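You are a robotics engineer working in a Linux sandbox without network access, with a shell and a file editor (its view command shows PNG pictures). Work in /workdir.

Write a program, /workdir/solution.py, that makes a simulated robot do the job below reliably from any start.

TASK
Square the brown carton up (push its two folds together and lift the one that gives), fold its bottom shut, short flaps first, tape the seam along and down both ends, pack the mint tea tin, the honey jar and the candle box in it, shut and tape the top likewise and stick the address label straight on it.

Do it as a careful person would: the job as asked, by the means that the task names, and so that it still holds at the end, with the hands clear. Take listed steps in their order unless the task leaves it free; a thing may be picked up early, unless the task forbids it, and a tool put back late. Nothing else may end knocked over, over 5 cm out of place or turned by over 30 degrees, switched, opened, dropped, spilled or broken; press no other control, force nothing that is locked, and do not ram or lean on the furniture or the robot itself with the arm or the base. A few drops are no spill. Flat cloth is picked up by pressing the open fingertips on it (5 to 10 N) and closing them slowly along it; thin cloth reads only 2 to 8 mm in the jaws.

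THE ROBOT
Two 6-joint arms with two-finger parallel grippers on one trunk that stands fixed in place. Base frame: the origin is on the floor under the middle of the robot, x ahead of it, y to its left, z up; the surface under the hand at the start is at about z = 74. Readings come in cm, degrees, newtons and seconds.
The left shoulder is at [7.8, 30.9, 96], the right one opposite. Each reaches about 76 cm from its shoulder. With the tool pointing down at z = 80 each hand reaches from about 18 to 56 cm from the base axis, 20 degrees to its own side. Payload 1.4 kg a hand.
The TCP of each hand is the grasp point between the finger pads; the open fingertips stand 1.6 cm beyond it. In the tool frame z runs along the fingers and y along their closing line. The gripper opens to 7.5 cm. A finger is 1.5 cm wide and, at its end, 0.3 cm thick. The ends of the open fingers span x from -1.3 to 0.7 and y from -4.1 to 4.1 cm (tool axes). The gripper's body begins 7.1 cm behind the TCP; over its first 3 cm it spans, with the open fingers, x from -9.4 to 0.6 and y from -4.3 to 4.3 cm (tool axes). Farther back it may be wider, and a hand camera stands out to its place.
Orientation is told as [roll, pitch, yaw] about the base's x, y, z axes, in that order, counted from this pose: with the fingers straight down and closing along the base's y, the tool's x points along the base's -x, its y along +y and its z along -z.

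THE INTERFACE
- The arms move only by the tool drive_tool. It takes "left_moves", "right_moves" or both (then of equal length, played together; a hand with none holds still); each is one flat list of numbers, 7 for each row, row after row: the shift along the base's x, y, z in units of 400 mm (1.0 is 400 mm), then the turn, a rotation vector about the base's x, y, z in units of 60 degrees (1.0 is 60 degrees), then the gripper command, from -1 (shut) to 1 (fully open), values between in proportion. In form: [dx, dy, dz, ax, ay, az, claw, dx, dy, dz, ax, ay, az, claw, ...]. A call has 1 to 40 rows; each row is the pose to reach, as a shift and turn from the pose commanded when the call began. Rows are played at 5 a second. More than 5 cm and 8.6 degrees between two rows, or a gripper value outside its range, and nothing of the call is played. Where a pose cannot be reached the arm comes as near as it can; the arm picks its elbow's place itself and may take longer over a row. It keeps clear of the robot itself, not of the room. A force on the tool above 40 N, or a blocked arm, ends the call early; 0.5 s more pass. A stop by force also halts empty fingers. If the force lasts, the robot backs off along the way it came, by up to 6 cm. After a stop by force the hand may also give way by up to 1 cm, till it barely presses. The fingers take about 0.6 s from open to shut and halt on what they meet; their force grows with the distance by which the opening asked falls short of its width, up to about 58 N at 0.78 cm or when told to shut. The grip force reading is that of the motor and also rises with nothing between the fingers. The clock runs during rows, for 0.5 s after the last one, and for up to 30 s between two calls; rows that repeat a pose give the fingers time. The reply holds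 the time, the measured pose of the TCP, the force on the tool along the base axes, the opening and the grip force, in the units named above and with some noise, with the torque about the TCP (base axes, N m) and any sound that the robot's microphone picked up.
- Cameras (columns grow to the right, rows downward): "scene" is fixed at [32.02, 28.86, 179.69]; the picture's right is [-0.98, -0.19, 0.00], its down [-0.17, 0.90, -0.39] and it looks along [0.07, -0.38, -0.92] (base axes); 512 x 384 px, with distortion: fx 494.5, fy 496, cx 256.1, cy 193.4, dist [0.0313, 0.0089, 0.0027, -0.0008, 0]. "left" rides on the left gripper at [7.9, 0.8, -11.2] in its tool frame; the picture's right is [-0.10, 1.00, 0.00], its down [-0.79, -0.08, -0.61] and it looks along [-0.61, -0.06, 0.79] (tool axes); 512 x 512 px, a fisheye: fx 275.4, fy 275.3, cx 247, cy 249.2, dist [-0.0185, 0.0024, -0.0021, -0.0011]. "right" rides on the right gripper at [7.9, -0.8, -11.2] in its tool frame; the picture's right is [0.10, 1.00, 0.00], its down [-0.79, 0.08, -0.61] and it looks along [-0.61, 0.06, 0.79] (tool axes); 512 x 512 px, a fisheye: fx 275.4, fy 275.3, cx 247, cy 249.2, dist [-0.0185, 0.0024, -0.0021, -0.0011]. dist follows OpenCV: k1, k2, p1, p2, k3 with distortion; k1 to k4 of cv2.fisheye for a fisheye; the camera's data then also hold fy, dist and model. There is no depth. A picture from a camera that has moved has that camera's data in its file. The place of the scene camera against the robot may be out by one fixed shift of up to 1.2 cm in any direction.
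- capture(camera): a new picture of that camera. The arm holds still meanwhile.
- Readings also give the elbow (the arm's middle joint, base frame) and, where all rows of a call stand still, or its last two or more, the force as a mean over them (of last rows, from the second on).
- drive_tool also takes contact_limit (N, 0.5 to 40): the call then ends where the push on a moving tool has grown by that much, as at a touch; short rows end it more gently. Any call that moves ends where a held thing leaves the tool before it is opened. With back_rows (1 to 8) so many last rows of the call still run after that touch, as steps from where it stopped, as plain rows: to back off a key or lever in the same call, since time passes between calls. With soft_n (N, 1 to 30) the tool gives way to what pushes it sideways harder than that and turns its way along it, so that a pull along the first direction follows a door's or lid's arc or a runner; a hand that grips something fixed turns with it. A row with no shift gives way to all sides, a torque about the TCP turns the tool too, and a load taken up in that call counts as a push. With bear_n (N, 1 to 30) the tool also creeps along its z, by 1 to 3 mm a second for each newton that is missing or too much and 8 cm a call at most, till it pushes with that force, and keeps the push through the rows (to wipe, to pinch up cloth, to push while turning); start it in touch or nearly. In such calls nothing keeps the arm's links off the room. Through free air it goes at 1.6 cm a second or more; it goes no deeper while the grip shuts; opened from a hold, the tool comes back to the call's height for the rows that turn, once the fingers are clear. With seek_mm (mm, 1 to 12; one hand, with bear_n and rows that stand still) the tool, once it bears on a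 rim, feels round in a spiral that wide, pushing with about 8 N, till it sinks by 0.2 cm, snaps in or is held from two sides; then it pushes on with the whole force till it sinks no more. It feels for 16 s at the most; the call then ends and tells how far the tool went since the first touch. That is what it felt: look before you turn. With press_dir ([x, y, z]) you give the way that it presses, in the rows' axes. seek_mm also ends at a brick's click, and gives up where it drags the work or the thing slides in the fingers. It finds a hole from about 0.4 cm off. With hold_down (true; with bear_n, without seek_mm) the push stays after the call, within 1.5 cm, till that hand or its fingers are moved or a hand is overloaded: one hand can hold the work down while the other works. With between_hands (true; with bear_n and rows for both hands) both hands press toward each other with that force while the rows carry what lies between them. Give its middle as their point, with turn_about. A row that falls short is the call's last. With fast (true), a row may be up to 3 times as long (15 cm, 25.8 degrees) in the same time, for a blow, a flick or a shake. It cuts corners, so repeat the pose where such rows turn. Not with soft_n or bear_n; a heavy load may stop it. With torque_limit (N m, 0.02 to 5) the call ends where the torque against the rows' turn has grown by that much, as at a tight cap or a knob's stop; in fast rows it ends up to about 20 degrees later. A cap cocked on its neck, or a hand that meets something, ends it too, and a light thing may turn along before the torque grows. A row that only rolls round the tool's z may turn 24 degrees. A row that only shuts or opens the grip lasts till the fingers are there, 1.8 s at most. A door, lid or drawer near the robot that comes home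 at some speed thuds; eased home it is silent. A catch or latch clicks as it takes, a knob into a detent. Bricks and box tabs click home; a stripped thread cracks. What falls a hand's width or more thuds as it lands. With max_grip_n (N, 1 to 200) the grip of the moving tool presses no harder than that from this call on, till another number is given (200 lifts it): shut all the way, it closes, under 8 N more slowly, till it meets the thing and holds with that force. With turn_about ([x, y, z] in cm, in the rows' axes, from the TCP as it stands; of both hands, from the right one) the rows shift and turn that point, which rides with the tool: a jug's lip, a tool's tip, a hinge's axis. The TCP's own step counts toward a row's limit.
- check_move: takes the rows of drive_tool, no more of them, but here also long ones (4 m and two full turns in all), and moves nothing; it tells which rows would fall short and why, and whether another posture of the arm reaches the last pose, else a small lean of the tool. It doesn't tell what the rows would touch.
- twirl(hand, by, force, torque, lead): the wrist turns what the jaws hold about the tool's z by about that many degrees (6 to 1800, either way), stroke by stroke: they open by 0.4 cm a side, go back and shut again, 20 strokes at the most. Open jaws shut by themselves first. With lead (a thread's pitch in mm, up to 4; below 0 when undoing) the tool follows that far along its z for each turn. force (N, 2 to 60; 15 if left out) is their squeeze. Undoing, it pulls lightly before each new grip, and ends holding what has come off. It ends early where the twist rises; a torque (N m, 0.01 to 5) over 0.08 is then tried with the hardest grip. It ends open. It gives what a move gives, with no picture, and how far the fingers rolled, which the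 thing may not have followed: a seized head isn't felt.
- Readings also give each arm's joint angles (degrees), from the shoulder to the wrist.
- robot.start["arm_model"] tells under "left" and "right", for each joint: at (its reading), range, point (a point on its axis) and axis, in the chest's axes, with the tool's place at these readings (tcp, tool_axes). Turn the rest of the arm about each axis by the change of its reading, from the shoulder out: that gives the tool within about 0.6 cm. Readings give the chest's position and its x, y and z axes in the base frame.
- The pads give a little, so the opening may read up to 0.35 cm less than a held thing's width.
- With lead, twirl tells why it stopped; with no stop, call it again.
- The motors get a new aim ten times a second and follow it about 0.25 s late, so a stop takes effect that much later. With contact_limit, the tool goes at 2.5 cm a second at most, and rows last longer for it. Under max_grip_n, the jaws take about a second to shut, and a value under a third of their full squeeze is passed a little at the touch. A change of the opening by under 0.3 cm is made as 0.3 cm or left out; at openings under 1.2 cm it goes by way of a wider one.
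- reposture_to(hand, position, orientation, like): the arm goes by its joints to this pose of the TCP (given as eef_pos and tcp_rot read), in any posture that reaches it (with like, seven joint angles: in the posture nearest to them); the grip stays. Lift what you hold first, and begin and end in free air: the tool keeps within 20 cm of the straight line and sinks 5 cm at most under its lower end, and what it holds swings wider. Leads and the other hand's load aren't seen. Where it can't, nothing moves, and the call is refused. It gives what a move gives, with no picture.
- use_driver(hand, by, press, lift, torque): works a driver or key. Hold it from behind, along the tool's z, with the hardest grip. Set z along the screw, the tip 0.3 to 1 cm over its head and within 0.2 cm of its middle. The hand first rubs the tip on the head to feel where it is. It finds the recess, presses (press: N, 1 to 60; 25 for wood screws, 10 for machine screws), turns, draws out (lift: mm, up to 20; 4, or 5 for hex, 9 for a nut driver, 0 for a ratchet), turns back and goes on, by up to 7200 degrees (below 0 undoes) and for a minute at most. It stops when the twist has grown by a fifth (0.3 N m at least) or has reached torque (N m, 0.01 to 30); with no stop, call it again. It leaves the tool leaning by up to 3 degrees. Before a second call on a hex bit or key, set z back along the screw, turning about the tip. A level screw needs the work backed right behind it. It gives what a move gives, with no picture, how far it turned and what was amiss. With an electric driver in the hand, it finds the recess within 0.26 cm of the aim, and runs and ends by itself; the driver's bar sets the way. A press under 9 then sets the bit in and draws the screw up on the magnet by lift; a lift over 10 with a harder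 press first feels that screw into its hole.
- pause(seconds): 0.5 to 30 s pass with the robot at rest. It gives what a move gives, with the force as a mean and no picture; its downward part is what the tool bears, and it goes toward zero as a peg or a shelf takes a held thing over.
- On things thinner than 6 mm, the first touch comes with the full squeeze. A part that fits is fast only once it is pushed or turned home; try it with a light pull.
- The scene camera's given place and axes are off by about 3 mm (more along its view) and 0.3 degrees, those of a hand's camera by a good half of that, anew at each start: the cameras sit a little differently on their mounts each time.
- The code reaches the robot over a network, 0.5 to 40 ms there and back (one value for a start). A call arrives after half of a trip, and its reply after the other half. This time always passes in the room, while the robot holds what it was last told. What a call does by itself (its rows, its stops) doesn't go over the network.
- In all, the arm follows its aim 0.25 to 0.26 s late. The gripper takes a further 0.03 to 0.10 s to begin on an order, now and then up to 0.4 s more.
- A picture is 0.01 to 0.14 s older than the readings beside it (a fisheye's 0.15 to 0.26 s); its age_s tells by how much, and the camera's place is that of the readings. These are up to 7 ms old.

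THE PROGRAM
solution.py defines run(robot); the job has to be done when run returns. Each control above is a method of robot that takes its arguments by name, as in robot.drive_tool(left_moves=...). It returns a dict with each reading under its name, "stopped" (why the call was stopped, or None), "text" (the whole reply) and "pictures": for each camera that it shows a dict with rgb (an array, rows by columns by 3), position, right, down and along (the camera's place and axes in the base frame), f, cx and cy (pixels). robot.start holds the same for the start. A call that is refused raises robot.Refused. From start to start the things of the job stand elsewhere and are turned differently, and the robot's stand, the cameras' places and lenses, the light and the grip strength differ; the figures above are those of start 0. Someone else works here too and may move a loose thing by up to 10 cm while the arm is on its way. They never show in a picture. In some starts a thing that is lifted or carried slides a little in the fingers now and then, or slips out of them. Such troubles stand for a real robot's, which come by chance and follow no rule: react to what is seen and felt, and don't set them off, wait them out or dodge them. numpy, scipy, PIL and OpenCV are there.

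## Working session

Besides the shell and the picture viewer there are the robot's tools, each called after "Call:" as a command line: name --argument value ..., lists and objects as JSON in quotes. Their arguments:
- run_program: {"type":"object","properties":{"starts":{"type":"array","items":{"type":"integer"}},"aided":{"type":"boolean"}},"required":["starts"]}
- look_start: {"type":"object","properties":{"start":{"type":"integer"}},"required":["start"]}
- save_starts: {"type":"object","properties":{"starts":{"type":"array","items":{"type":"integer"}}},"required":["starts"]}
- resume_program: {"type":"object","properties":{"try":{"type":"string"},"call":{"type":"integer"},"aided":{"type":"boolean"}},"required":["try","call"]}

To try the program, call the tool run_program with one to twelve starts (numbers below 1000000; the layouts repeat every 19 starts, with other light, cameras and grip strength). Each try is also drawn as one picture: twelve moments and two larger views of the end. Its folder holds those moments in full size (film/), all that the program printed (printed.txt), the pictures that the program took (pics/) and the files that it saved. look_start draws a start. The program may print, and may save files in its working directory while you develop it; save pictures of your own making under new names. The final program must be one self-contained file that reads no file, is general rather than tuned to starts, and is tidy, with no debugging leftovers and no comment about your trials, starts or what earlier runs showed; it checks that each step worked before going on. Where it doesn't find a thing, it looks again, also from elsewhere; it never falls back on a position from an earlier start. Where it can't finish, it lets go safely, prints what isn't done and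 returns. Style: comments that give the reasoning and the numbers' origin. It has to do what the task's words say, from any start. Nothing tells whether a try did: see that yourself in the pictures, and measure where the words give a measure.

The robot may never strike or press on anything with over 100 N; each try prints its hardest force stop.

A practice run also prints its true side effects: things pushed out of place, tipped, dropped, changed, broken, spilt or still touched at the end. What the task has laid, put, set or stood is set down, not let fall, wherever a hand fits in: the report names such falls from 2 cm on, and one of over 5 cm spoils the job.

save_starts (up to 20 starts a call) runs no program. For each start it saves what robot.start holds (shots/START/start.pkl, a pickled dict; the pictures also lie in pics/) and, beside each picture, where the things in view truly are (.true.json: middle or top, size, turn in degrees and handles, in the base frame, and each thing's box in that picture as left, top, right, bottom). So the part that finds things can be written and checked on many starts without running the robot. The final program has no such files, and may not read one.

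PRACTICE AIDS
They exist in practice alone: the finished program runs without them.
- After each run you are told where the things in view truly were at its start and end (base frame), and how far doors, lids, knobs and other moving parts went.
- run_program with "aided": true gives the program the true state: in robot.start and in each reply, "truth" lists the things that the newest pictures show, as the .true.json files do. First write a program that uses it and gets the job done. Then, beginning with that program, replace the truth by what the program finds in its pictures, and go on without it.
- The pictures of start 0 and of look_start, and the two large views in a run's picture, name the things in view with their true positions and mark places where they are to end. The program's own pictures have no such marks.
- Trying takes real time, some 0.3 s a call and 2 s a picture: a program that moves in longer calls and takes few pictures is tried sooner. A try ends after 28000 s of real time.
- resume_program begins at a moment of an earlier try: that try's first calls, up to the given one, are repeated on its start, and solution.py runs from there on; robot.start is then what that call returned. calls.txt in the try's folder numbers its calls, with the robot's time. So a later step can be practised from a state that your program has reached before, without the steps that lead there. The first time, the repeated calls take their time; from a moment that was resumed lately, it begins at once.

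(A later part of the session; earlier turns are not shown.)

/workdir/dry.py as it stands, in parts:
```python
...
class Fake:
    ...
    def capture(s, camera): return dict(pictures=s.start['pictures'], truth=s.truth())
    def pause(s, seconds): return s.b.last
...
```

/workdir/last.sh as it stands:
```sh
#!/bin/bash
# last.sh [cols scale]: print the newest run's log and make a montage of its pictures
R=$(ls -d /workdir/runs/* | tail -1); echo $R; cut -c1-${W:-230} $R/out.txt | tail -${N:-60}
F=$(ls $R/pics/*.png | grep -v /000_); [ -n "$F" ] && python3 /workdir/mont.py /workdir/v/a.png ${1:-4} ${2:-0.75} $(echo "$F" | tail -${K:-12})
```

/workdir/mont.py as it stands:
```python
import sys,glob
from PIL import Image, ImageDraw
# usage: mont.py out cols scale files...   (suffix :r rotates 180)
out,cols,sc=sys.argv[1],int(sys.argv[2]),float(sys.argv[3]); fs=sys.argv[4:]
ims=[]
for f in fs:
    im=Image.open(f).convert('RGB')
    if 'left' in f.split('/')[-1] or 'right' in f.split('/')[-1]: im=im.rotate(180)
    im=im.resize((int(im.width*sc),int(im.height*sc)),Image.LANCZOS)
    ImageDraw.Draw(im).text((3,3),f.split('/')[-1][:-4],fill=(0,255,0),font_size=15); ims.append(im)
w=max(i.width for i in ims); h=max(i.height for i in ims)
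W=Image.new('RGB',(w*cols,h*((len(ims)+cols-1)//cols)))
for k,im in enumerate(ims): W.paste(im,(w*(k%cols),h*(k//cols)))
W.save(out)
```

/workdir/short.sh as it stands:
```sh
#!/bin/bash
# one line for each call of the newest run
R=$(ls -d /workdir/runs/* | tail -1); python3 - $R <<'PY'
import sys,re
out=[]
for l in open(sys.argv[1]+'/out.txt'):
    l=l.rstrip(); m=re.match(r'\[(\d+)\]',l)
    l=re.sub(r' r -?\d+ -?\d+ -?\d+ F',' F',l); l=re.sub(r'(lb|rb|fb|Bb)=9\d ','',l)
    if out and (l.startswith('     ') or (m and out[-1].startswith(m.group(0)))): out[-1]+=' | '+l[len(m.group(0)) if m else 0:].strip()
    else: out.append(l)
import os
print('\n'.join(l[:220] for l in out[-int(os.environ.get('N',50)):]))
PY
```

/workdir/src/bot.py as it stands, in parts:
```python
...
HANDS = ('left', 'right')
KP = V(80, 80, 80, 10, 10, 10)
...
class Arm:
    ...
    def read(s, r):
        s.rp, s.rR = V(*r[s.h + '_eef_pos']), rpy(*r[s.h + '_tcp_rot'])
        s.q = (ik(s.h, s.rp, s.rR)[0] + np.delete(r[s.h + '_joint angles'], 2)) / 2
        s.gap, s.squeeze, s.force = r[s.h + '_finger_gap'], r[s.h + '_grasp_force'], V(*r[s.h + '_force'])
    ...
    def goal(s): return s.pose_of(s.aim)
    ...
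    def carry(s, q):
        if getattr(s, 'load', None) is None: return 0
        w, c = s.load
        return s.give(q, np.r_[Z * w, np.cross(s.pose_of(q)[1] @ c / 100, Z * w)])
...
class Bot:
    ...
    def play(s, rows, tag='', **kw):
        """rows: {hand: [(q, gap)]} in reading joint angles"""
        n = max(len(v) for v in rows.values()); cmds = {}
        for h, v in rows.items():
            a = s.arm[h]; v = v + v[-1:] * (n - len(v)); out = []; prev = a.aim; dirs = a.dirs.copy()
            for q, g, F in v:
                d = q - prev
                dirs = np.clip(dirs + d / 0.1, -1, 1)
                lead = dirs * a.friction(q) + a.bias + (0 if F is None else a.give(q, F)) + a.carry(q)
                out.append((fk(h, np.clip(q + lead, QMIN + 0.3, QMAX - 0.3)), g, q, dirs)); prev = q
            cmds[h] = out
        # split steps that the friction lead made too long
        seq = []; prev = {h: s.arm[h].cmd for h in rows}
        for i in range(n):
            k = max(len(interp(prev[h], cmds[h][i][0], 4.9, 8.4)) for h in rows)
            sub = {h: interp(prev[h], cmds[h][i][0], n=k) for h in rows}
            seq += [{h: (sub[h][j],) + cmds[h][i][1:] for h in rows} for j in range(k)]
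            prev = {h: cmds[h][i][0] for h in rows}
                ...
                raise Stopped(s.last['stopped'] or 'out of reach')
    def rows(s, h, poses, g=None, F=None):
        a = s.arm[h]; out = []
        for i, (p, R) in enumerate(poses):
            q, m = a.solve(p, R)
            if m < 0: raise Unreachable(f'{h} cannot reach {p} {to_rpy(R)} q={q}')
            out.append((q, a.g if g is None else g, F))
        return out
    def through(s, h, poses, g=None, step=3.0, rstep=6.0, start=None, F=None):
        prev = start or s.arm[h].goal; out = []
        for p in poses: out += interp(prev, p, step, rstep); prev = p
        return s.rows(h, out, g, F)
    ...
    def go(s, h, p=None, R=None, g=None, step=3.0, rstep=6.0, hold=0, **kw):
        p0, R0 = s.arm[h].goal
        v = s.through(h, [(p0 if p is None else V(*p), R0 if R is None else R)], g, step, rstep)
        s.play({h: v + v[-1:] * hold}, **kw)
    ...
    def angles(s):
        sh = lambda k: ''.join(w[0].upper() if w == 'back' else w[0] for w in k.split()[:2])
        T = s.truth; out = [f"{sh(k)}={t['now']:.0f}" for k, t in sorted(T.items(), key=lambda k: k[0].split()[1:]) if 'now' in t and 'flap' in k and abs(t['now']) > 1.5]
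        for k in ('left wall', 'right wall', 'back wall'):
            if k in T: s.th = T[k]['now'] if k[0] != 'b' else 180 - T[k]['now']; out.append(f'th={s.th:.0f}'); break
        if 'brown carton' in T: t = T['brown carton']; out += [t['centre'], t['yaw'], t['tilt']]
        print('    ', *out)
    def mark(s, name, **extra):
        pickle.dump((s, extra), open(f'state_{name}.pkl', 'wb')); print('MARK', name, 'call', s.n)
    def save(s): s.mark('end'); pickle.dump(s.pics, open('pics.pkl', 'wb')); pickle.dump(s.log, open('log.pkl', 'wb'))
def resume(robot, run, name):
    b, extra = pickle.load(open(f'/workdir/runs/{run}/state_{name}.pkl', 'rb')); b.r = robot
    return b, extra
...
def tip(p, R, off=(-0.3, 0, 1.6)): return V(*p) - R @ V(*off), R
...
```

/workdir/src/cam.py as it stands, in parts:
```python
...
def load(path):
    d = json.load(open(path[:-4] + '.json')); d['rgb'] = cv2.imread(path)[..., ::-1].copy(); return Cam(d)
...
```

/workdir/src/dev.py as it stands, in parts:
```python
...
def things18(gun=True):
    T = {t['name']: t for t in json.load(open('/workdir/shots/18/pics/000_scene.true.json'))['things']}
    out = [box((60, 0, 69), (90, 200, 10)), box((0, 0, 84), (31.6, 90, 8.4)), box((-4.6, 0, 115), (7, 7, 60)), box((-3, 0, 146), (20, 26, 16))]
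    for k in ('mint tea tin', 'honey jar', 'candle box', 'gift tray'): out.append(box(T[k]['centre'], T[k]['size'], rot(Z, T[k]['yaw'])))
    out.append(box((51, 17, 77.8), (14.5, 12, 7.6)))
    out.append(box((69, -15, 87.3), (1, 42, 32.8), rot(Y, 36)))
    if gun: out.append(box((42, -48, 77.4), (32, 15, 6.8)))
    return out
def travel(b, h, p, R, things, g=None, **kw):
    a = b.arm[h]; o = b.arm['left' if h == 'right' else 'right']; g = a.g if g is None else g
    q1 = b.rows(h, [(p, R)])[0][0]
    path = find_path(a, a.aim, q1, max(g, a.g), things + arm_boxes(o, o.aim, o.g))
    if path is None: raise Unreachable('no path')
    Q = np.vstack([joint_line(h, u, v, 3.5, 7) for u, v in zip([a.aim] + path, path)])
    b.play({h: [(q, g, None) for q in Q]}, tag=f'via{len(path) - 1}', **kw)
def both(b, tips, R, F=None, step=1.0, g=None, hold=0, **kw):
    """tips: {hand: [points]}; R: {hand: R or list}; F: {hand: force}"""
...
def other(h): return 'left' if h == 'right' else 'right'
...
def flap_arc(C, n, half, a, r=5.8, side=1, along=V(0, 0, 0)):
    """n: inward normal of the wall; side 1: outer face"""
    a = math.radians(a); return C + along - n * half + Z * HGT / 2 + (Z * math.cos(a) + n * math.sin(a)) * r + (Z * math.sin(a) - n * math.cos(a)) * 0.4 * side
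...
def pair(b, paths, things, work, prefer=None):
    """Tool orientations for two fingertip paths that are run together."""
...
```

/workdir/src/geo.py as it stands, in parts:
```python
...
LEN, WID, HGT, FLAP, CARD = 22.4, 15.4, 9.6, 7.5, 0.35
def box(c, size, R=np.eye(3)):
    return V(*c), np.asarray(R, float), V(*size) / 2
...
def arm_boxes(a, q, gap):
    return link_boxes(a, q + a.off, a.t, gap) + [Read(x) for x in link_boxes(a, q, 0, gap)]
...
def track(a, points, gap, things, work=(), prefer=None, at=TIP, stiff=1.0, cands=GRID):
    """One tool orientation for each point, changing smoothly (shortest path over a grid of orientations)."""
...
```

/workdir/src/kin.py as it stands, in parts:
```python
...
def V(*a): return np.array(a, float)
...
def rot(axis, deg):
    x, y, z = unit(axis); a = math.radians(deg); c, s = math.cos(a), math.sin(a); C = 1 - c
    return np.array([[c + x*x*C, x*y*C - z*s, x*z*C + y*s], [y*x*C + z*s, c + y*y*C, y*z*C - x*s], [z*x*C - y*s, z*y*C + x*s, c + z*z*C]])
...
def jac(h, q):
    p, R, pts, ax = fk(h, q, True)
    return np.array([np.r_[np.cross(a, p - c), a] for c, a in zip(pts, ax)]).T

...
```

```bash
cd /workdir && N=70 ./short.sh | sed "s/'size[^]]*\], //; s/'name': //; s/'foot_top_z'//" ; ./last.sh 4 0.75 >/dev/null
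```

```text
  pack mint tea tin [-146.7  144.9   -2.3    2.2    0.     8.     1.    -7.6    2.5] loss 0.5 c 1.5 m 20
  descent m 12 c 0.8 [8, 7, 8, 9, 10, 14]
[233] via0 l 31.5 24.0 84.8 e -0.0 0.0 0.0 F 0 -1 2
[234]  l 31.5 24.0 80.8 e 0.0 0.1 -0.1 F 0 0 2
[235]  l 31.5 24.0 80.8 e -0.2 0.1 -0.2 F -1 -0 2 gap 4.97
[236]  l 31.5 24.0 86.8 e 0.3 0.1 -0.2 F -1 0 -2 gap 4.97
[237] via1 l 37.7 -3.3 99.3 e -0.1 -0.2 0.3 F -4 3 -2 gap 4.97 | {'mint tea tin', 'centre': [37.9, -3.7, 97.2], 'yaw': 108.0, 'tilt': 17, : [92.9, 101.5]} 4.97
[238]  l 36.4 -4.9 84.3 e 0.0 -0.0 0.2 F 1 0 0 gap 4.97 | {'mint tea tin', 'centre': [37.0, -4.5, 81.9], 'yaw': 112.0, 'tilt': 10, : [78.0, 85.7]} 4.97
[239]  l 36.4 -4.9 81.3 e 0.1 -0.1 0.3 F 0 0 1 gap 4.97 | {'mint tea tin', 'centre': [37.1, -4.6, 78.9], 'yaw': 112.0, 'tilt': 10, : [75.1, 82.8]} 4.97
[240]  l 36.4 -4.9 81.3 e 0.0 -0.0 -0.1 F -0 1 3 | {'mint tea tin', 'centre': [37.1, -4.5, 78.1], 'yaw': 111.0, 'tilt': 0, : [74.7, 81.5]} 5.97
[242]  l 37.7 -3.3 99.3 e 0.3 -0.1 -0.1 F 1 0 -2 | {'mint tea tin', 'centre': [37.1, -4.5, 78.1], 'yaw': 111.0, 'tilt': 0, : [74.7, 81.5]} 5.97 | lt=-30 ft=-32 Bt=-31 rt=-29 t
  pack honey jar [18.1 84.4 -2.4  1.5  0.   3.   0.8 -3.1 -3.7] loss 0.8 c 1.5 m 17
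  descent m 12 c 0.8 [3, 7, 8, 12, 13, 16]
[243] via1 l 31.4 17.3 85.1 e -0.9 0.5 -0.4 F 3 -3 -2
[244]  l 31.4 17.3 81.1 e -0.0 0.1 -0.0 F -0 -1 2
[245]  l 31.4 17.3 81.1 e -0.3 0.1 -0.1 F -2 0 2 gap 4.88
[246]  l 31.4 17.3 87.1 e 0.1 -0.1 -0.4 F 0 -1 -4 gap 4.88
[247] via1 l 31.4 -12.0 99.4 e -0.1 -0.1 0.0 F -5 6 -6 gap 4.88 | {'honey jar', 'centre': [32.0, -12.2, 96.3], 'yaw': 12.0, 'tilt': 16, : [92.2, 100.4]} 4.88
[248]  l 32.6 -11.6 84.4 e 0.1 0.0 -0.3 F -4 7 -3 gap 4.88 | {'honey jar', 'centre': [33.3, -11.2, 80.8], 'yaw': 16.0, 'tilt': 2, : [77.5, 84.1]} 4.88
[249]  l 32.6 -11.6 81.4 e -0.1 0.0 -0.0 F -0 1 2 gap 4.88 | {'honey jar', 'centre': [33.0, -11.1, 78.0], 'yaw': 15.0, 'tilt': 2, : [74.7, 81.3]} 4.88
[250]  l 32.6 -11.6 81.4 e -0.2 0.1 -0.5 F 0 0 2 | {'honey jar', 'centre': [33.1, -11.1, 77.9], 'yaw': 14.0, 'tilt': 0, : [74.7, 81.1]} 5.97
[252]  l 31.4 -12.0 99.4 e 0.1 0.0 -0.1 F 1 -1 -2 | {'honey jar', 'centre': [33.1, -11.1, 77.9], 'yaw': 14.0, 'tilt': 0, : [74.7, 81.1]} 5.97 | Bt=-31 lt=-30 ft=-32 rt=-29 th=
  pack candle box [ -3.4 -15.7 -18.3   2.2   1.9  12.4   2.5   0.5   3. ] loss 2.6 c 1.3 m 8
  descent m 8 c 1.0 [12, 7, 8, 9, 12, 16]
[253] via1 l 32.6 9.6 82.9 e -0.7 0.5 -0.5 F -1 -0 2
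[254]  l 32.6 9.6 78.9 e 0.0 -0.1 -0.1 F -1 1 3
[255]  l 32.6 9.6 78.9 e -0.0 -0.0 -0.2 F -0 1 3 gap 4.6
[256]  l 32.6 9.6 84.9 e 0.2 -0.1 -0.4 F 1 1 -4 gap 4.6
[257] via1 l 40.4 -12.5 97.6 e 0.0 -0.0 0.0 F -4 6 -4 gap 4.6 | {'candle box', 'centre': [40.3, -10.8, 95.7], 'yaw': -76.0, 'tilt': 17, : [91.9, 99.4]} 4.6
[258]  l 40.2 -13.7 82.6 e 0.0 -0.3 -0.2 F -6 9 -2 gap 4.6 | {'candle box', 'centre': [40.1, -11.9, 80.7], 'yaw': -69.0, 'tilt': 13, : [77.6, 83.7]} 4.6
[259]  l 40.2 -13.7 79.6 e 0.2 -0.3 0.2 F 0 0 1 gap 4.6 | {'candle box', 'centre': [40.3, -11.9, 78.1], 'yaw': -69.0, 'tilt': 13, : [75.0, 81.2]} 4.6
[260]  l 40.2 -13.7 79.6 e 0.2 -0.1 -0.3 F -5 8 1 | {'candle box', 'centre': [40.6, -11.9, 77.2], 'yaw': -72.0, 'tilt': 0, : [74.7, 79.7]} 5.6
[262]  l 40.4 -12.5 97.6 e 0.1 -0.0 -0.2 F 6 -8 2 | {'candle box', 'centre': [40.5, -11.8, 77.2], 'yaw': -72.0, 'tilt': 0, : [74.7, 79.7]} 5.6 | ft=-32 Bt=-31 rt=-29 lt=-30 th
[263] via0 l 28.0 25.0 98.0 e -0.1 0.1 -0.1 F 3 -1 1 | rt=-29 Bt=-31 lt=-30 th=88 [44.9, -10.2, 79.0] -69.0 90
MARK end call 264
```

View /workdir/v/a.png

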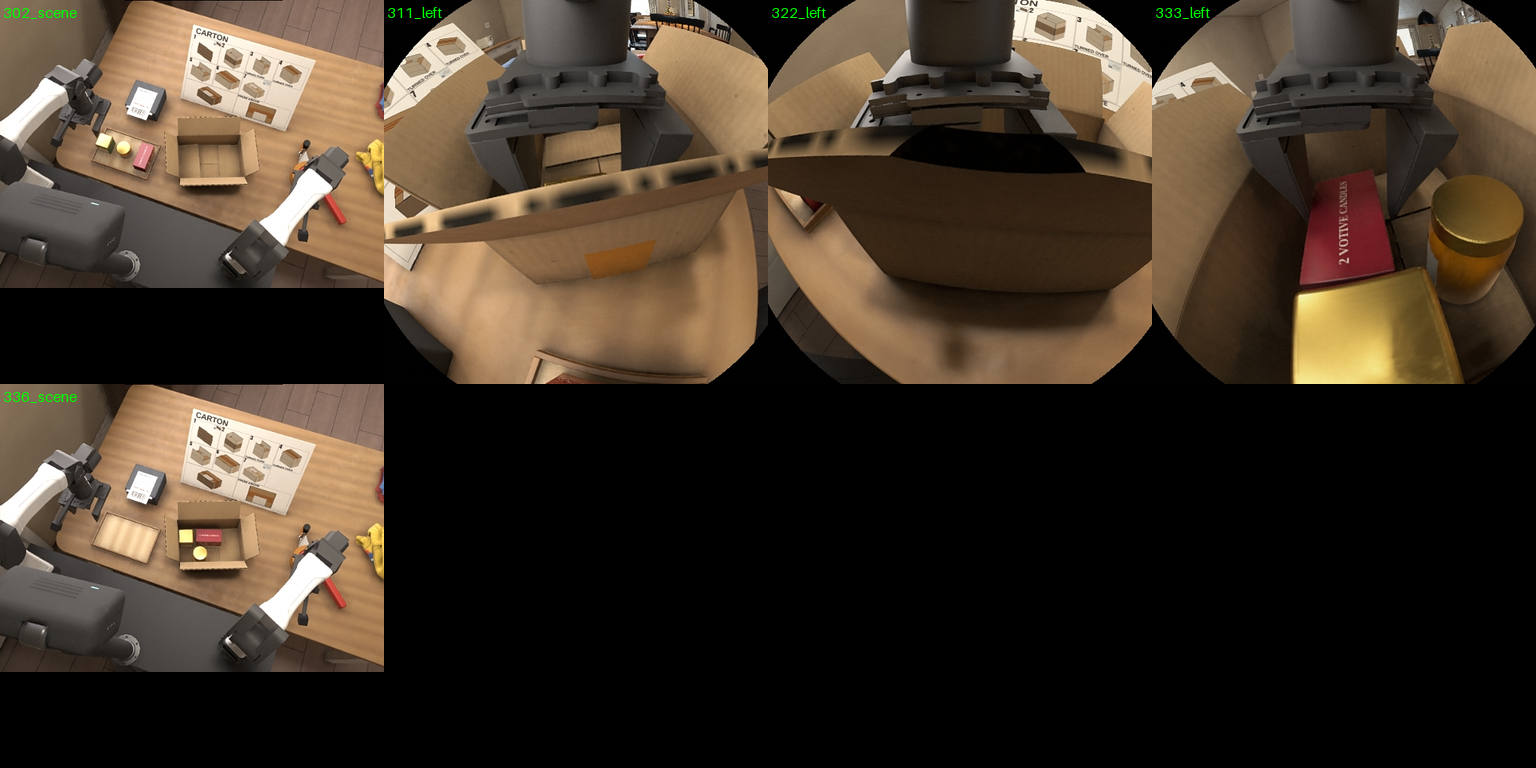

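```bash
cd /workdir && cat >> src/dev.py <<'EOF'

def carton_parts(C, R, up, low=(90, 90, 90, 90)):
    """flap angles in the order left, right, near, far"""
    out = []
    for i, (k, s) in enumerate(((0, -1), (0, 1), (1, -1), (1, 1))):
        half, span = ((LEN / 2, WID), (WID / 2, LEN))[k]; n, t, u = s * R[:, k], R[:, 1 - k], R[:, 2]
        out.append(box(C + n * half, (CARD, span + CARD, HGT), np.column_stack([n, t, u])))
        for e, ang in ((1, up[i]), (-1, low[i])):
            a = math.radians(ang); d = e * u * math.cos(a) - n * math.sin(a)
            out.append(box(C + n * half + e * u * HGT / 2 + d * FLAP / 2, (CARD, span, FLAP), np.column_stack([np.cross(t, d), t, d])))
    return out
def normal_push(n, a): return n * math.cos(math.radians(a)) - Z * math.sin(math.radians(a))
def shorts(b, C, Rc, T, up, ends, v=2.0, r=5.8, F=3.5):
    n = {'left': Rc[:, 0], 'right': -Rc[:, 0]}; a0 = min(up[:2]) - 18
    As = (a0, 0, 50, 100, 130, 155); ang = lambda h, a: min(a, ends[h]); arc = lambda h, a: flap_arc(C, n[h], 11.2, ang(h, a), r, 1, Rc[:, 1] * v)
    work = lambda a: carton_parts(C, Rc, [max(up[0], ang('left', a)), max(up[1], ang('right', a)), up[2], up[3]])
    R = pair(b, {h: [arc(h, a) for a in As] for h in HANDS}, T, [work(a) for a in As])
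    S = {h: Slerp(As, Rot.from_matrix(np.array(R[h]))) for h in HANDS}; turn = lambda h, a: S[h](min(a, 155)).as_matrix()
    for h in ('right', 'left'): travel(b, h, *tip(arc(h, a0), turn(h, a0)), T + work(a0), g=0)
    push = lambda h, a: normal_push(n[h], ang(h, a)) * F * np.clip((a - min(up[:2]) + 6) / 18, 0, 1)
    for seg in (range(int(a0), -10, 6), range(-10, 40, 6), range(40, 100, 6), range(100, 156, 6), [156] * 35):
        both(b, {h: [arc(h, a) for a in seg] for h in HANDS}, {h: [turn(h, a) for a in seg] for h in HANDS}, {h: [push(h, a) for a in seg] for h in HANDS}, step=0.8)
    h = 'right'; b.play({h: b.through(h, [tip(arc(h, a), turn(h, a)) for a in (140, 120, 100, 80, 60)], step=1)}); b.angles()
def long_flap(b, C, Rc, T, h, i, up, u, brace, r=6.2, F=5, to=90, lean=1):
    o = other(h); A = b.arm[o]; n = Rc[:, 1] * (1 if i == 2 else -1); arc = lambda a: flap_arc(C, n, 7.7, a, r, 1, Rc[:, 0] * u)
    a0 = up[i] - 18; As = (a0, 10, 50, 90); work = lambda a: carton_parts(C, Rc, [max(a, x) if k == i else x for k, x in enumerate(up)])
    Rs, m, c = track(b.arm[h], [arc(a) for a in As], 0, T + arm_boxes(A, A.q, 0), [work(a) for a in As])
    print('  turn', h, Rs[0][:, 2], Rs[-1][:, 2], Rs[0][:, 0], 'margin %.0f clear %.1f' % (m, c))
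    S = Slerp(As, Rot.from_matrix(np.array(Rs))); turn = lambda a: S(np.clip(a, a0, 90)).as_matrix()
    travel(b, h, *tip(arc(a0), turn(a0)), T + work(a0), g=0)
    al = np.arange(a0, to + 1, 5.0)
    for seg in np.array_split(al, 7):
        push = [F * np.clip((a - up[i] + 6) / 18, 0, 1) * normal_push(n, a) for a in seg]
        b.play({h: [b.rows(h, [tip(arc(a), turn(a))], F=p)[0] for a, p in zip(seg, push)], o: [(A.aim, A.g, brace - p * V(1, 1, 0) * lean) for p in push]}); b.angles()
EOF
cat > src/exp.py <<'EOF'
from dev import *
def T18():
    T = things18(False) + [box((41.9, -50.5, 77), (32, 15, 6), rot(Z, 46))]
    return T[:4] + T[7:]
def run(robot):
    b, e = resume(robot, '072_start18', 'end')
    try:
        T = T18(); C, Rc = V(37.7, -12.8, 79), rot(Z, -69)
        shorts(b, C, Rc, T, [-30, -30, -31, -32], {'left': 106, 'right': 156}, v=2.5)
        A = b.arm['left']; b.play({'left': [(A.aim, 0, -Z * f) for f in (4, 8, 12, 12)]}); b.capture('scene'); b.angles(); b.mark('short')
        long_flap(b, C, Rc, T, 'right', 2, [106, 95, -31, -32], -1, -Z * 12, lean=0)
        b.capture('scene'); b.angles()
    finally: b.save()
EOF
time python3 dry.py
```

```text
  pair left [-0.05 -0.76 -0.64] [-0.05 -0.64 -0.77] [ 0.69  0.44 -0.58] margin 22 clear 2.0
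  pair right [ 0.16  0.75 -0.64] [ 0.05  0.17 -0.98] [-0.43 -0.53 -0.73] margin 25 clear 1.1
MARK short call 274
  turn right [ 0.16  0.75 -0.64] [ 0.16  0.75 -0.64] [ 0.07 -0.66 -0.75] margin 15 clear 2.0
MARK end call 283
DRY OK

real	0m3.626s
user	0m5.859s
sys	0m0.192s
```

Call:
resume_program --try "072_start18" --call 264 --aided true

```text
start 18: the program ran to its end; ended at 651 s after 19 calls; force stops 0; side effects: parcel left top is still touched; parcel back top is still touched; picture: runs/073_start18/film.png
truly, at the start (base frame, cm): brown carton middle [40.7, -8.1, 74.2], turned -85.0 degrees; mint tea tin middle [31.5, 24.4, 78.0], turned -90.0 degrees; brown carton inside top [36.5, -8.5, 81.8], turned -85.0 degrees; honey jar middle [31.5, 17.0, 77.8], turned -90.0 degrees; candle box middle [31.5, 9.6, 77.1], turned 0.0 degrees; address label middle [49.4, 17.0, 81.5], turned -90.0 degrees; brown carton front bottom flap middle [32.1, -8.8, 74.2], turned to 0.0 degrees (shut 90.0, open 0.0); brown carton left bottom flap middle [32.2, -5.3, 74.8], turned to 0.0 degrees (shut 90.0, open 0.0); brown carton left wall middle [40.4, -4.6, 74.8], turned to 2.0 degrees (shut 90.0, open 0.0); brown carton back bottom flap middle [33.3, -23.8, 75.1], turned to 0.0 degrees (shut 90.0, open 0.0); brown carton back wall middle [41.9, -23.1, 75.1], turned to 178.0 degrees (shut 90.0, open 0.0); brown carton left top flap middle [48.7, -4.0, 74.8], turned to 0.0 degrees (shut 90.0, open 0.0); brown carton front top flap middle [49.3, -7.4, 74.2], turned to 0.0 degrees (shut 90.0, open 0.0); brown carton back top flap middle [50.5, -22.4, 75.1], turned to 0.0 degrees (shut 90.0, open 0.0); gift tray middle [31.5, 17.0, 74.7], turned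 -90.0 degrees; leaflet middle [69.0, -15.0, 87.3], turned -90.0 degrees
truly, at the end (base frame, cm): brown carton middle [44.9, -10.2, 79.0], turned -69.0 degrees; mint tea tin middle [37.1, -4.6, 78.1], turned 112.0 degrees; honey jar middle [33.0, -11.1, 77.9], turned 14.0 degrees; candle box middle [40.5, -12.0, 77.2], turned -69.0 degrees; address label middle [49.4, 17.0, 81.5], turned -90.0 degrees; brown carton back top flap middle [34.3, -14.8, 84.5], turned to 79.4 degrees (shut 90.0, open 0.0); brown carton left top flap middle [35.3, -6.1, 82.3], turned to 106.4 degrees (shut 90.0, open 0.0); brown carton left wall middle [33.9, -2.7, 79.0], turned to 87.5 degrees (shut 90.0, open 0.0); brown carton right top flap middle [40.3, -20.1, 83.1], turned to 95.2 degrees (shut 90.0, open 0.0); brown carton front top flap middle [46.8, -9.4, 87.0], turned to -32.1 degrees (shut 90.0, open 0.0); brown carton back wall middle [30.8, -16.2, 79.0], turned to 92.5 degrees (shut 90.0, open 0.0); brown carton front bottom flap middle [41.3, -11.5, 74.2], turned to 90.1 degrees (shut 90.0, open 0.0); brown carton right wall middle [41.8, -23.6, 79.0], turned to 87.5 degrees (shut 90.0, open 0.0); brown carton right bottom flap middle [40.3, -20.1, 74.5], turned to 89.8 degrees (shut 90.0, open 0.0); gift tray middle [31.5, 17.0, 74.7], turned -90.0 degrees; label feeder middle [52.0, 17.0, 77.7], turned -90.0 degrees
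truly, parts that move: brown carton front bottom flap turns from 90 (shut) to 0 (open) degrees: 0 at the start, 0 to 90.3 on the way, 90.1 at the end; brown carton left bottom flap turns from 90 (shut) to 0 (open) degrees: 0 at the start, 0 to 95.7 on the way, 89.8 at the end; brown carton left wall turns from 90 (shut) to 0 (open) degrees: 2 at the start, 2 to 87.5 on the way, 87.5 at the end; brown carton back bottom flap turns from 90 (shut) to 0 (open) degrees: 0 at the start, 0 to 90.3 on the way, 90.1 at the end; brown carton back wall turns from 90 (shut) to 0 (open) degrees: 178 at the start, 92.5 to 178 on the way, 92.5 at the end; brown carton left top flap turns from 90 (shut) to 0 (open) degrees: 0 at the start, -29.5 to 106.4 on the way, 106.4 at the end; brown carton front top flap turns from 90 (shut) to 0 (open) degrees: 0 at the start, -32.1 to 0 on the way, -32.1 at the end; brown carton back top flap turns from 90 (shut) to 0 (open) degrees: 0 at the start, -31 to 79.4 on the way, 79.4 at the end
wall 58
```

```bash
cd /workdir && N=70 ./short.sh ; ./last.sh 3 1 >/dev/null
```

```text
  pair left [-0.05 -0.76 -0.64] [-0.05 -0.64 -0.77] [ 0.69  0.44 -0.58] margin 22 clear 2.0
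  pair right [ 0.16  0.75 -0.64] [ 0.05  0.17 -0.98] [-0.43 -0.53 -0.73] margin 25 clear 1.1
[265] via0 r 45.3 -28.0 88.2 e -0.4 -0.2 -0.2 F -5 2 -1
[266] via1 l 34.7 4.2 88.2 e -0.5 0.6 -0.5 F -0 1 2
[267]  l 35.7 1.4 90.2 e 0.2 -0.4 0.5 F -5 5 -0 | r 44.3 -25.3 90.0 e -0.5 0.4 0.2 F 5 -3 -2 | rt=-3 lt=-10 ft=-32 Bt=-31 th=88 [44.9, -10.1, 79.0] -69.0 90
[268]  l 37.5 -3.1 89.5 e -0.0 0.0 -0.1 F -6 6 2 | r 42.8 -20.8 89.4 e -0.2 -0.1 -0.0 F -0 -4 1 | rt=40 lt=31 ft=-32 Bt=-31 th=88 [44.9, -10.1, 79.0] -69.0 90
[269]  l 38.4 -5.7 84.8 e 0.0 0.0 -0.1 F -4 3 4 | r 42.0 -18.2 84.8 e -0.2 -0.2 -0.2 F 2 -1 4 | rt=98 lt=93 ft=-32 Bt=-31 th=88 [44.9, -10.1, 79.0] -69.0 90
[270]  l 38.4 -5.6 83.7 e 0.0 0.1 -0.1 F 0 -0 6 | r 43.0 -20.2 80.3 e -0.4 -0.1 -0.1 F -1 0 3 | rt=154 lt=106 ft=-32 th=88 [44.9, -10.1, 79.0] -69.0 90
[271]  l 38.4 -5.6 83.7 e 0.0 0.1 -0.1 F 0 1 6 | r 43.1 -20.4 80.2 e -0.3 -0.3 -0.1 F -1 1 2 | rt=159 lt=106 ft=-32 th=88 [44.9, -10.2, 79.0] -69.0 90
[272]  r 42.3 -19.2 87.9 e 0.4 -0.2 0.1 F -4 1 0 | lt=106 rt=95 ft=-32 Bt=-31 th=88 [44.9, -10.2, 79.0] -69.0 90
[273]  l 38.4 -5.6 83.7 e -0.1 0.2 -0.4 F 0 1 16 | lt=106 rt=95 ft=-32 Bt=-31 th=88 [44.9, -10.2, 79.0] -69.0 90
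MARK short call 274
  turn right [ 0.35  0.68 -0.64] [ 0.35  0.68 -0.64] [-0.1  -0.66 -0.75] margin 9 clear 1.5
[275] via1 r 24.9 -17.7 88.4 e -0.9 -0.1 -0.4 F 2 -0 1
[276]  r 25.9 -17.3 89.4 e 0.4 0.1 0.6 F -4 1 -2 | l 38.4 -5.6 83.7 e -0.1 0.3 -0.4 F -1 2 15 | lt=106 Bt=-31 ft=-32 rt=95 th=88 [44.9, -10.2, 79.0] -69.0 90
[277]  r 27.6 -16.6 90.4 e 1.3 0.3 1.5 F -5 0 -3 | l 38.4 -5.6 83.7 e -0.1 0.2 -0.4 F -0 1 15 | lt=106 Bt=-12 ft=-32 rt=95 th=88 [44.9, -10.2, 79.0] -69.0 90
[278]  r 29.5 -15.8 90.6 e 1.1 0.2 1.5 F -3 0 3 | l 38.4 -5.6 83.7 e -0.1 0.2 -0.4 F -1 2 15 | lt=106 ft=-32 rt=95 th=88 [44.9, -10.2, 79.0] -69.0 90
[279]  r 31.4 -14.9 90.1 e 1.3 0.2 1.6 F -5 -0 2 | l 38.4 -5.6 83.7 e -0.1 0.2 -0.4 F -1 0 16 | lt=106 Bt=20 ft=-32 rt=95 th=88 [44.9, -10.2, 79.0] -69.0 90
[280]  r 33.0 -14.2 89.0 e 1.4 0.2 1.5 F -4 -0 6 | l 38.4 -5.6 83.7 e -0.1 0.2 -0.4 F 1 1 15 | lt=106 Bt=38 ft=-32 rt=95 th=88 [44.9, -10.2, 79.0] -69.0 90
[281]  r 34.3 -13.7 87.5 e 1.3 0.3 1.3 F -3 -1 6 | l 38.4 -5.6 83.7 e -0.1 0.2 -0.4 F -1 0 16 | lt=106 Bt=58 ft=-32 rt=95 th=88 [44.9, -10.2, 79.0] -69.0 90
[282]  r 35.0 -13.4 85.6 e 1.1 0.4 0.9 F -1 2 6 | l 38.4 -5.6 83.7 e -0.1 0.2 -0.4 F -1 1 16 | Bt=79 lt=106 rt=95 ft=-32 th=88 [44.9, -10.2, 79.0] -69.0 90 | Bt=79 lt=106 rt=95 ft=-32 th=88 [44.9, -10.2, 79.0] -69.0 90
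MARK end call 283
```

```bash
cd /workdir && cat > t.py <<'EOF'
import sys; sys.path.insert(0,'src')
from dev import *
L=pickle.load(open('runs/073_start18/log.pkl','rb'))
for h,q,qc,F,T in L[-16:]:
    if h=='right': print(q,qc-q,F,T)
b,e=resume(None,'073_start18','end'); a=b.arm['right']; print(a.aim-a.q,a.dirs,a.load, a.held is None)
EOF
python3 t.py; grep -n "^\[2[78]" runs/073_start18/out.txt | grep " r [0-9]" | head -30
```

```text
[ 27.51 -53.88 163.53  18.54  65.71 -37.02] [-0.67  0.05  0.87 -3.53  1.    1.66] [ 1.6 -0.5  1.3] [-0.02  0.04  0.09]
[ 23.79 -51.48 161.63  12.56  64.08 -30.58] [-0.5   0.08 -0.67 -1.59 -0.87  1.15] [-3.7  0.9 -2.2] [-0.1   0.04 -0.04]
[ 21.03 -47.73 160.79   2.92  62.76 -21.42] [-0.68  0.15 -1.29 -3.79 -0.14  0.65] [-5.2  0.4 -2.6] [-0.06  0.1   0.  ]
[ 19.32 -42.61 161.42  -6.22  62.37 -11.29] [-0.49  0.86  1.2  -3.23  1.39  0.91] [-3.1  0.   3.2] [-0.07  0.11  0.05]
[ 15.67 -31.28 160.02 -16.17  59.79   6.09] [-0.61  1.36 -0.25 -0.87  1.04  1.21] [-4.8 -0.3  1.8] [-0.03  0.09 -0.02]
[ 12.01 -18.85 159.17 -26.16  56.64  27.01] [-0.25  1.46  0.46  1.02  2.    0.24] [-4.1 -0.5  6. ] [0.02 0.12 0.12]
[ 12.01  -8.65 154.91 -26.08  56.6   35.4 ] [-0.21  1.91  0.53  4.44  3.59 -0.32] [-2.6 -0.7  6. ] [ 0.1  -0.02  0.13]
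[ 11.92   0.46 149.99 -21.98  56.2   39.9 ] [-0.7   1.93  0.89  4.99  2.12 -0.52] [-1.1  1.6  5.8] [ 0.08 -0.02  0.03]
[-0.39  0.3   1.01  1.87  0.1  -0.15] [-1.  1. -1.  1. -1.  1.] None True
15:[270]  r 43.0 -20.2 80.3 e -0.4 -0.1 -0.1 r 0 1 -0 F -1 0 3
18:[271]  r 43.1 -20.4 80.2 e -0.3 -0.3 -0.1 r -1 1 -0 F -1 1 2
20:[272]  r 42.3 -19.2 87.9 e 0.4 -0.2 0.1 r -0 -1 0 F -4 1 0
22:[273]  l 38.4 -5.6 83.7 e -0.1 0.2 -0.4 r 0 0 -0 F 0 1 16
26:[275] via1 r 24.9 -17.7 88.4 e -0.9 -0.1 -0.4 r -1 1 2 F 2 -0 1
27:[276]  r 25.9 -17.3 89.4 e 0.4 0.1 0.6 r -0 -2 0 F -4 1 -2
28:[276]  l 38.4 -5.6 83.7 e -0.1 0.3 -0.4 r 0 0 -0 F -1 2 15
30:[277]  r 27.6 -16.6 90.4 e 1.3 0.3 1.5 r 1 -5 0 F -5 0 -3
31:[277]  l 38.4 -5.6 83.7 e -0.1 0.2 -0.4 r 0 0 -0 F -0 1 15
33:[278]  r 29.5 -15.8 90.6 e 1.1 0.2 1.5 r 1 -4 0 F -3 0 3
34:[278]  l 38.4 -5.6 83.7 e -0.1 0.2 -0.4 r 0 0 -0 F -1 2 15
36:[279]  r 31.4 -14.9 90.1 e 1.3 0.2 1.6 r 0 -5 0 F -5 -0 2
37:[279]  l 38.4 -5.6 83.7 e -0.1 0.2 -0.4 r 0 0 0 F -1 0 16
39:[280]  r 33.0 -14.2 89.0 e 1.4 0.2 1.5 r 1 -4 -0 F -4 -0 6
40:[280]  l 38.4 -5.6 83.7 e -0.1 0.2 -0.4 r 0 0 0 F 1 1 15
42:[281]  r 34.3 -13.7 87.5 e 1.3 0.3 1.3 r 1 -4 0 F -3 -1 6
43:[281]  l 38.4 -5.6 83.7 e -0.1 0.2 -0.4 r 0 0 -0 F -1 0 16
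45:[282]  r 35.0 -13.4 85.6 e 1.1 0.4 0.9 r 1 -3 0 F -1 2 6
46:[282]  l 38.4 -5.6 83.7 e -0.1 0.2 -0.4 r 0 0 -0 F -1 1 16
```

```bash
cd /workdir && python3 - <<'EOF'
s=open('src/bot.py').read()
s=s.replace("+ a.carry(q)\n","+ a.carry(q) + getattr(a, 'trim', 0)\n")
s=s.replace('''    def rows(s, h, poses''','''    def stroke(s, rows, follow, chunk=3, gain=0.8, **kw):
        n = max(len(v) for v in rows.values()); rows = {h: v + v[-1:] * (n - len(v)) for h, v in rows.items()}
        for i in range(0, n, chunk):
            s.play({h: v[i:i + chunk] for h, v in rows.items()}, **kw)
            for h in follow:
                a = s.arm[h]; a.trim = getattr(a, 'trim', 0) + gain * (a.aim - a.q)
                J = jac(h, a.q + a.off)[:3] / 100; print('     trim', np.linalg.lstsq(J.T / KP[:, None] ** 0.5, np.radians(a.trim) * KP ** 0.5, rcond=None)[0].round(1))
            s.angles()
    def rows(s, h, poses''')
open('src/bot.py','w').write(s)
s=open('src/dev.py').read()
i=s.index("    al = np.arange(a0, to + 1, 5.0)")
s=s[:i]+'''    al = list(np.arange(a0, to + 1, 5.0)) + [to] * 6
    b.stroke({h: [b.rows(h, [tip(arc(a), turn(a))], F=F * np.clip((a - up[i]) / 100, 0, 1) * normal_push(n, a))[0] for a in al]}, [h])
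'''
open('src/dev.py','w').write(s)
EOF
cat > src/exp.py <<'EOF'
from dev import *
def T18():
    T = things18(False) + [box((41.9, -50.5, 77), (32, 15, 6), rot(Z, 46))]
    return T[:4] + T[7:]
def run(robot):
    b, e = resume(robot, '073_start18', 'short')
    try:
        T = T18(); C, Rc = V(37.7, -12.8, 79), rot(Z, -69)
        long_flap(b, C, Rc, T, 'right', 2, [106, 95, -31, -32], 3, None, to=88)
        b.go('left', b.arm['left'].goal[0] + V(0, 1, 5), step=1); b.angles()
        long_flap(b, C, Rc, T, 'left', 3, [90, 95, 88, -32], -3, None, to=88)
        b.r.pause(seconds=8); b.n += 1
        for h in HANDS: b.arm[h].trim = 0
        b.play({h: b.through(h, [(b.arm[h].goal[0] + Z * 7 - b.arm[h].goal[1][:, 2] * 2, b.arm[h].goal[1])], step=1) for h in HANDS})
        b.capture('scene'); b.angles()
    finally: b.save()
EOF
time python3 dry.py
```

```text
  turn right [ 0.16  0.75 -0.64] [ 0.16  0.75 -0.64] [ 0.07 -0.66 -0.75] margin 20 clear 2.0
  turn left [-0.05 -0.64 -0.77] [-0.25 -0.43 -0.87] [-1.    0.02  0.05] margin 12 clear 2.4
MARK end call 302
Traceback (most recent call last):
  File "/workdir/src/exp.py", line 14, in run
    b.play({h: b.through(h, [(b.arm[h].goal[0] + Z * 7 - b.arm[h].goal[1][:, 2] * 2, b.arm[h].goal[1])], step=1) for h in HANDS})
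  File "/workdir/src/bot.py", line 120, in through
    return s.rows(h, out, g, F)
  File "/workdir/src/bot.py", line 114, in rows
    if m < 0: raise Unreachable(f'{h} cannot reach {p} {to_rpy(R)} q={q}')
bot.Unreachable: left cannot reach [38.49 -8.07 91.65] [-29.67   7.34 -16.95] q=[37.9  61.77 31.73 78.93 58.67 27.52]

real	0m1.423s
user	0m2.112s
sys	0m0.100s
```

```bash
cd /workdir && python3 - <<'EOF'
s=open('src/dev.py').read()
s+='''    return [b.rows(h, [tip(arc(a), turn(a))])[0] for a in range(to, 25, -5)]
'''
open('src/dev.py','w').write(s)
s=open('src/exp.py').read()
s=s.replace("        long_flap(b, C, Rc, T, 'right'","        r = long_flap(b, C, Rc, T, 'right'").replace("        long_flap(b, C, Rc, T, 'left'","        l = long_flap(b, C, Rc, T, 'left'")
i=s.index("        b.play({h: b.through"); j=s.index("        b.capture('scene')")
s=s[:i]+"        b.play({'left': l, 'right': r})\n"+s[j:]
open('src/exp.py','w').write(s)
EOF
python3 dry.py
```

```text
  turn right [ 0.16  0.75 -0.64] [ 0.16  0.75 -0.64] [ 0.07 -0.66 -0.75] margin 20 clear 2.0
  turn left [-0.05 -0.64 -0.77] [-0.25 -0.43 -0.87] [-1.    0.02  0.05] margin 12 clear 2.4
MARK end call 304
DRY OK
```

Call:
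resume_program --try "073_start18" --call 274 --aided true

```text
start 18: the program ran to its end; ended at 687 s after 30 calls; force stops 0; side effects: none; picture: runs/074_start18/film.png
truly, at the start (base frame, cm): brown carton middle [40.7, -8.1, 74.2], turned -85.0 degrees; mint tea tin middle [31.5, 24.4, 78.0], turned -90.0 degrees; brown carton inside top [36.5, -8.5, 81.8], turned -85.0 degrees; honey jar middle [31.5, 17.0, 77.8], turned -90.0 degrees; candle box middle [31.5, 9.6, 77.1], turned 0.0 degrees; address label middle [49.4, 17.0, 81.5], turned -90.0 degrees; brown carton front bottom flap middle [32.1, -8.8, 74.2], turned to 0.0 degrees (shut 90.0, open 0.0); brown carton left bottom flap middle [32.2, -5.3, 74.8], turned to 0.0 degrees (shut 90.0, open 0.0); brown carton left wall middle [40.4, -4.6, 74.8], turned to 2.0 degrees (shut 90.0, open 0.0); brown carton back bottom flap middle [33.3, -23.8, 75.1], turned to 0.0 degrees (shut 90.0, open 0.0); brown carton back wall middle [41.9, -23.1, 75.1], turned to 178.0 degrees (shut 90.0, open 0.0); brown carton left top flap middle [48.7, -4.0, 74.8], turned to 0.0 degrees (shut 90.0, open 0.0); brown carton front top flap middle [49.3, -7.4, 74.2], turned to 0.0 degrees (shut 90.0, open 0.0); brown carton back top flap middle [50.5, -22.4, 75.1], turned to 0.0 degrees (shut 90.0, open 0.0); gift tray middle [31.5, 17.0, 74.7], turned -90.0 degrees; leaflet middle [69.0, -15.0, 87.3], turned -90.0 degrees
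truly, at the end (base frame, cm): brown carton middle [44.8, -10.1, 79.0], turned -69.0 degrees; candle box middle [40.4, -12.0, 77.2], turned -69.0 degrees; address label middle [49.4, 17.0, 81.5], turned -90.0 degrees; brown carton back top flap middle [33.6, -15.1, 86.1], turned to 53.2 degrees (shut 90.0, open 0.0); brown carton front top flap middle [42.1, -11.2, 86.3], turned to 49.5 degrees (shut 90.0, open 0.0); brown carton left top flap middle [35.3, -6.2, 83.5], turned to 88.7 degrees (shut 90.0, open 0.0); brown carton right top flap middle [40.3, -20.1, 83.1], turned to 95.2 degrees (shut 90.0, open 0.0); brown carton back wall middle [30.7, -16.2, 79.0], turned to 92.5 degrees (shut 90.0, open 0.0); brown carton left wall middle [33.8, -2.7, 79.0], turned to 87.5 degrees (shut 90.0, open 0.0); brown carton right wall middle [41.8, -23.6, 79.0], turned to 87.5 degrees (shut 90.0, open 0.0); brown carton right bottom flap middle [40.3, -20.1, 74.5], turned to 89.7 degrees (shut 90.0, open 0.0); leaflet middle [69.0, -15.0, 87.3], turned -90.0 degrees; label feeder middle [52.0, 17.0, 77.7], turned -90.0 degrees; gift tray middle [31.5, 17.0, 74.7], turned -90.0 degrees; red tape gun middle [41.9, -50.5, 76.9], turned 46.0 degrees
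truly, parts that move: brown carton front bottom flap turns from 90 (shut) to 0 (open) degrees: 0 at the start, 0 to 90.3 on the way, 90 at the end; brown carton left bottom flap turns from 90 (shut) to 0 (open) degrees: 0 at the start, 0 to 90 on the way, 89.9 at the end; brown carton left wall turns from 90 (shut) to 0 (open) degrees: 2 at the start, 2 to 87.5 on the way, 87.5 at the end; brown carton back bottom flap turns from 90 (shut) to 0 (open) degrees: 0 at the start, 0 to 90.3 on the way, 90 at the end; brown carton back wall turns from 90 (shut) to 0 (open) degrees: 178 at the start, 92.5 to 178 on the way, 92.5 at the end; brown carton left top flap turns from 90 (shut) to 0 (open) degrees: 0 at the start, -29.5 to 106.4 on the way, 88.7 at the end; brown carton front top flap turns from 90 (shut) to 0 (open) degrees: 0 at the start, -32.1 to 85.3 on the way, 49.5 at the end; brown carton back top flap turns from 90 (shut) to 0 (open) degrees: 0 at the start, -31 to 90.4 on the way, 53.2 at the end
wall 62
```

```bash
cd /workdir && N=70 ./short.sh ; ./last.sh 3 1 >/dev/null
```

```text
  turn right [ 0.16  0.75 -0.64] [ 0.16  0.75 -0.64] [ 0.07 -0.66 -0.75] margin 20 clear 2.0
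[275] via1 r 26.7 -21.5 88.4 e -1.0 -0.0 -0.3 F 2 0 1
[276]  r 27.4 -21.3 89.2 e 0.0 -0.0 0.1 F -2 0 -2 | trim [ 0.3  0.5 -0.8] | lt=106 Bt=-31 ft=-32 rt=95 th=88 [44.9, -10.2, 79.0] -69.0 90
[277]  r 28.7 -20.8 90.1 e 0.0 -0.0 0.1 F -3 -1 -1 | trim [ 0.6  1.1 -1.6] | lt=106 Bt=-26 ft=-32 rt=95 th=88 [44.9, -10.2, 79.0] -69.0 90
[278]  r 30.1 -20.2 90.7 e -0.2 -0.1 0.0 F -4 -1 -1 | trim [ 1.3  2.  -2.7] | lt=106 Bt=-15 ft=-32 rt=95 th=88 [44.9, -10.2, 79.0] -69.0 90
[279]  r 31.7 -19.7 90.8 e -0.4 -0.0 -0.3 F -5 -2 -2 | trim [ 1.7  1.8 -2.2] | lt=106 Bt=-4 ft=-32 rt=95 th=88 [44.9, -10.2, 79.0] -69.0 90
[280]  r 33.2 -19.1 90.6 e -0.3 0.0 -0.3 F -6 -2 -0 | trim [ 1.6  1.1 -1.1] | lt=106 Bt=16 ft=-32 rt=95 th=88 [44.9, -10.2, 79.0] -69.0 90
[281]  r 34.5 -18.6 89.9 e -0.6 -0.1 -0.1 F -8 -3 2 | trim [ 3.1  2.3 -2.6] | lt=106 Bt=31 ft=-32 rt=95 th=88 [44.9, -10.2, 79.0] -69.0 90
[282]  r 35.7 -18.1 88.8 e -0.4 -0.0 -0.3 F -9 -2 2 | trim [ 3.2  1.9 -1.9] | lt=106 Bt=52 rt=95 ft=-32 th=88 [44.9, -10.2, 79.0] -69.0 90
[283]  r 36.6 -17.8 87.5 e -0.6 0.0 -0.4 F -6 -4 7 | trim [ 3.6  1.5 -1.1] | lt=106 Bt=70 rt=95 ft=-32 th=88 [44.9, -10.2, 79.0] -69.0 90
[284]  r 37.1 -17.6 86.0 e 1.2 -0.0 0.4 F -2 -1 5 | trim [1.5 0.6 0.2] | lt=106 rt=95 Bt=83 ft=-32 th=88 [44.9, -10.2, 79.0] -69.0 90
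[285]  r 37.2 -17.5 85.2 e 0.8 -0.2 0.2 F -2 -0 5 | trim [-0.1  0.3  1.3] | lt=106 rt=95 Bt=90 ft=-32 th=88 [44.9, -10.2, 79.0] -69.0 90
[286]  r 37.2 -17.5 85.2 e 0.7 -0.1 0.2 F -2 -1 5 | trim [-1.3 -0.1  2.1] | lt=106 rt=95 Bt=90 ft=-32 th=88 [44.9, -10.2, 79.0] -69.0 90
[287]  r 37.2 -17.5 85.2 e 0.3 0.1 0.2 F -0 -1 5 | trim [-1.6 -0.5  2.1] | lt=106 Bt=90 rt=95 ft=-32 th=88 [44.9, -10.2, 79.0] -69.0 90
[288]  l 38.4 -4.6 88.7 e 0.1 -0.1 -0.2 F -1 -0 -3 | Bt=90 rt=95 lt=90 ft=-32 th=88 [44.9, -10.2, 79.0] -69.0 90
  turn left [-0.05 -0.64 -0.77] [-0.25 -0.43 -0.87] [-1.    0.02  0.05] margin 12 clear 2.4
[289] via2 l 48.3 -4.4 88.7 e 0.3 0.0 -0.2 F -5 2 -0
[290]  l 47.7 -4.6 89.5 e 0.3 -0.0 -0.0 F -8 3 -1 | trim [-0.5  0.2  0.1] | Bt=90 rt=95 ft=-32 lt=90 th=88 [44.9, -10.2, 79.0] -69.0 90
[291]  l 46.5 -5.1 90.4 e 0.3 0.0 -0.3 F 1 1 -1 | trim [-1.   0.5  0.6] | Bt=90 rt=95 ft=-24 lt=90 th=88 [44.9, -10.2, 79.0] -69.0 90
[292]  l 45.2 -5.6 91.0 e 0.3 0.3 -0.3 F 12 -3 0 | trim [-1.4 -0.1  0.8] | Bt=90 rt=95 ft=-12 lt=90 th=88 [44.9, -10.1, 79.0] -69.0 90
[293]  l 43.8 -6.1 91.1 e -0.2 0.1 -0.1 F 3 1 -2 | trim [-1.  -0.5  1. ] | Bt=90 rt=95 ft=7 lt=90 th=88 [44.8, -10.1, 79.0] -69.0 90
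[294]  l 42.3 -6.7 90.9 e -0.5 -0.1 0.1 F 9 -3 0 | trim [-0.1 -0.5  0.8] | Bt=90 rt=95 ft=24 lt=90 th=88 [44.8, -10.1, 79.0] -69.0 90
[295]  l 40.9 -7.3 90.3 e 0.0 0.1 0.4 F 10 -2 2 | trim [-0.1 -1.   0.2] | Bt=90 rt=95 ft=32 lt=90 th=88 [44.8, -10.1, 79.0] -69.0 90
[296]  l 39.7 -7.8 89.3 e -0.2 -0.0 0.2 F 7 1 3 | trim [ 0.1 -1.1 -0.3] | Bt=90 rt=95 ft=48 lt=90 th=88 [44.8, -10.1, 79.0] -69.0 90
[297]  l 38.8 -8.3 88.1 e -0.4 -0.0 -0.4 F -7 7 4 | trim [ 0.7 -0.5  0.6] | Bt=90 rt=95 ft=67 lt=90 th=88 [44.8, -10.1, 79.0] -69.0 90
[298]  l 38.3 -8.6 86.7 e -0.2 0.1 0.0 F -7 6 4 | trim [ 0.9 -0.8  0.6] | Bt=90 rt=95 lt=90 ft=77 th=88 [44.8, -10.1, 79.0] -69.0 90
[299]  l 38.2 -8.7 85.8 e -0.1 0.1 0.1 F -8 7 5 | trim [ 1.1 -1.   0.3] | Bt=90 lt=90 rt=95 ft=84 th=88 [44.8, -10.1, 79.0] -69.0 90
[300]  l 38.2 -8.7 85.8 e -0.1 0.1 0.0 F -5 4 6 | trim [ 1.2 -1.2  0.2] | Bt=90 lt=90 rt=95 ft=85 th=88 [44.8, -10.1, 79.0] -69.0 90
[301]  l 38.2 -8.7 85.8 e -0.1 0.1 0.0 F 0 0 6 | trim [ 1.3 -1.4  0.2] | Bt=90 lt=90 rt=95 ft=85 th=88 [44.8, -10.1, 79.0] -69.0 90
[303]  l 41.6 -7.0 90.6 e 0.2 0.0 -0.2 F -9 4 -0 | r 33.8 -18.8 90.3 e -0.1 0.1 -0.0 F 3 1 0 | Bt=53 ft=50 lt=89 rt=95 th=88 [44.8, -10.1, 79.0] -69.0 90
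MARK end call 304
```

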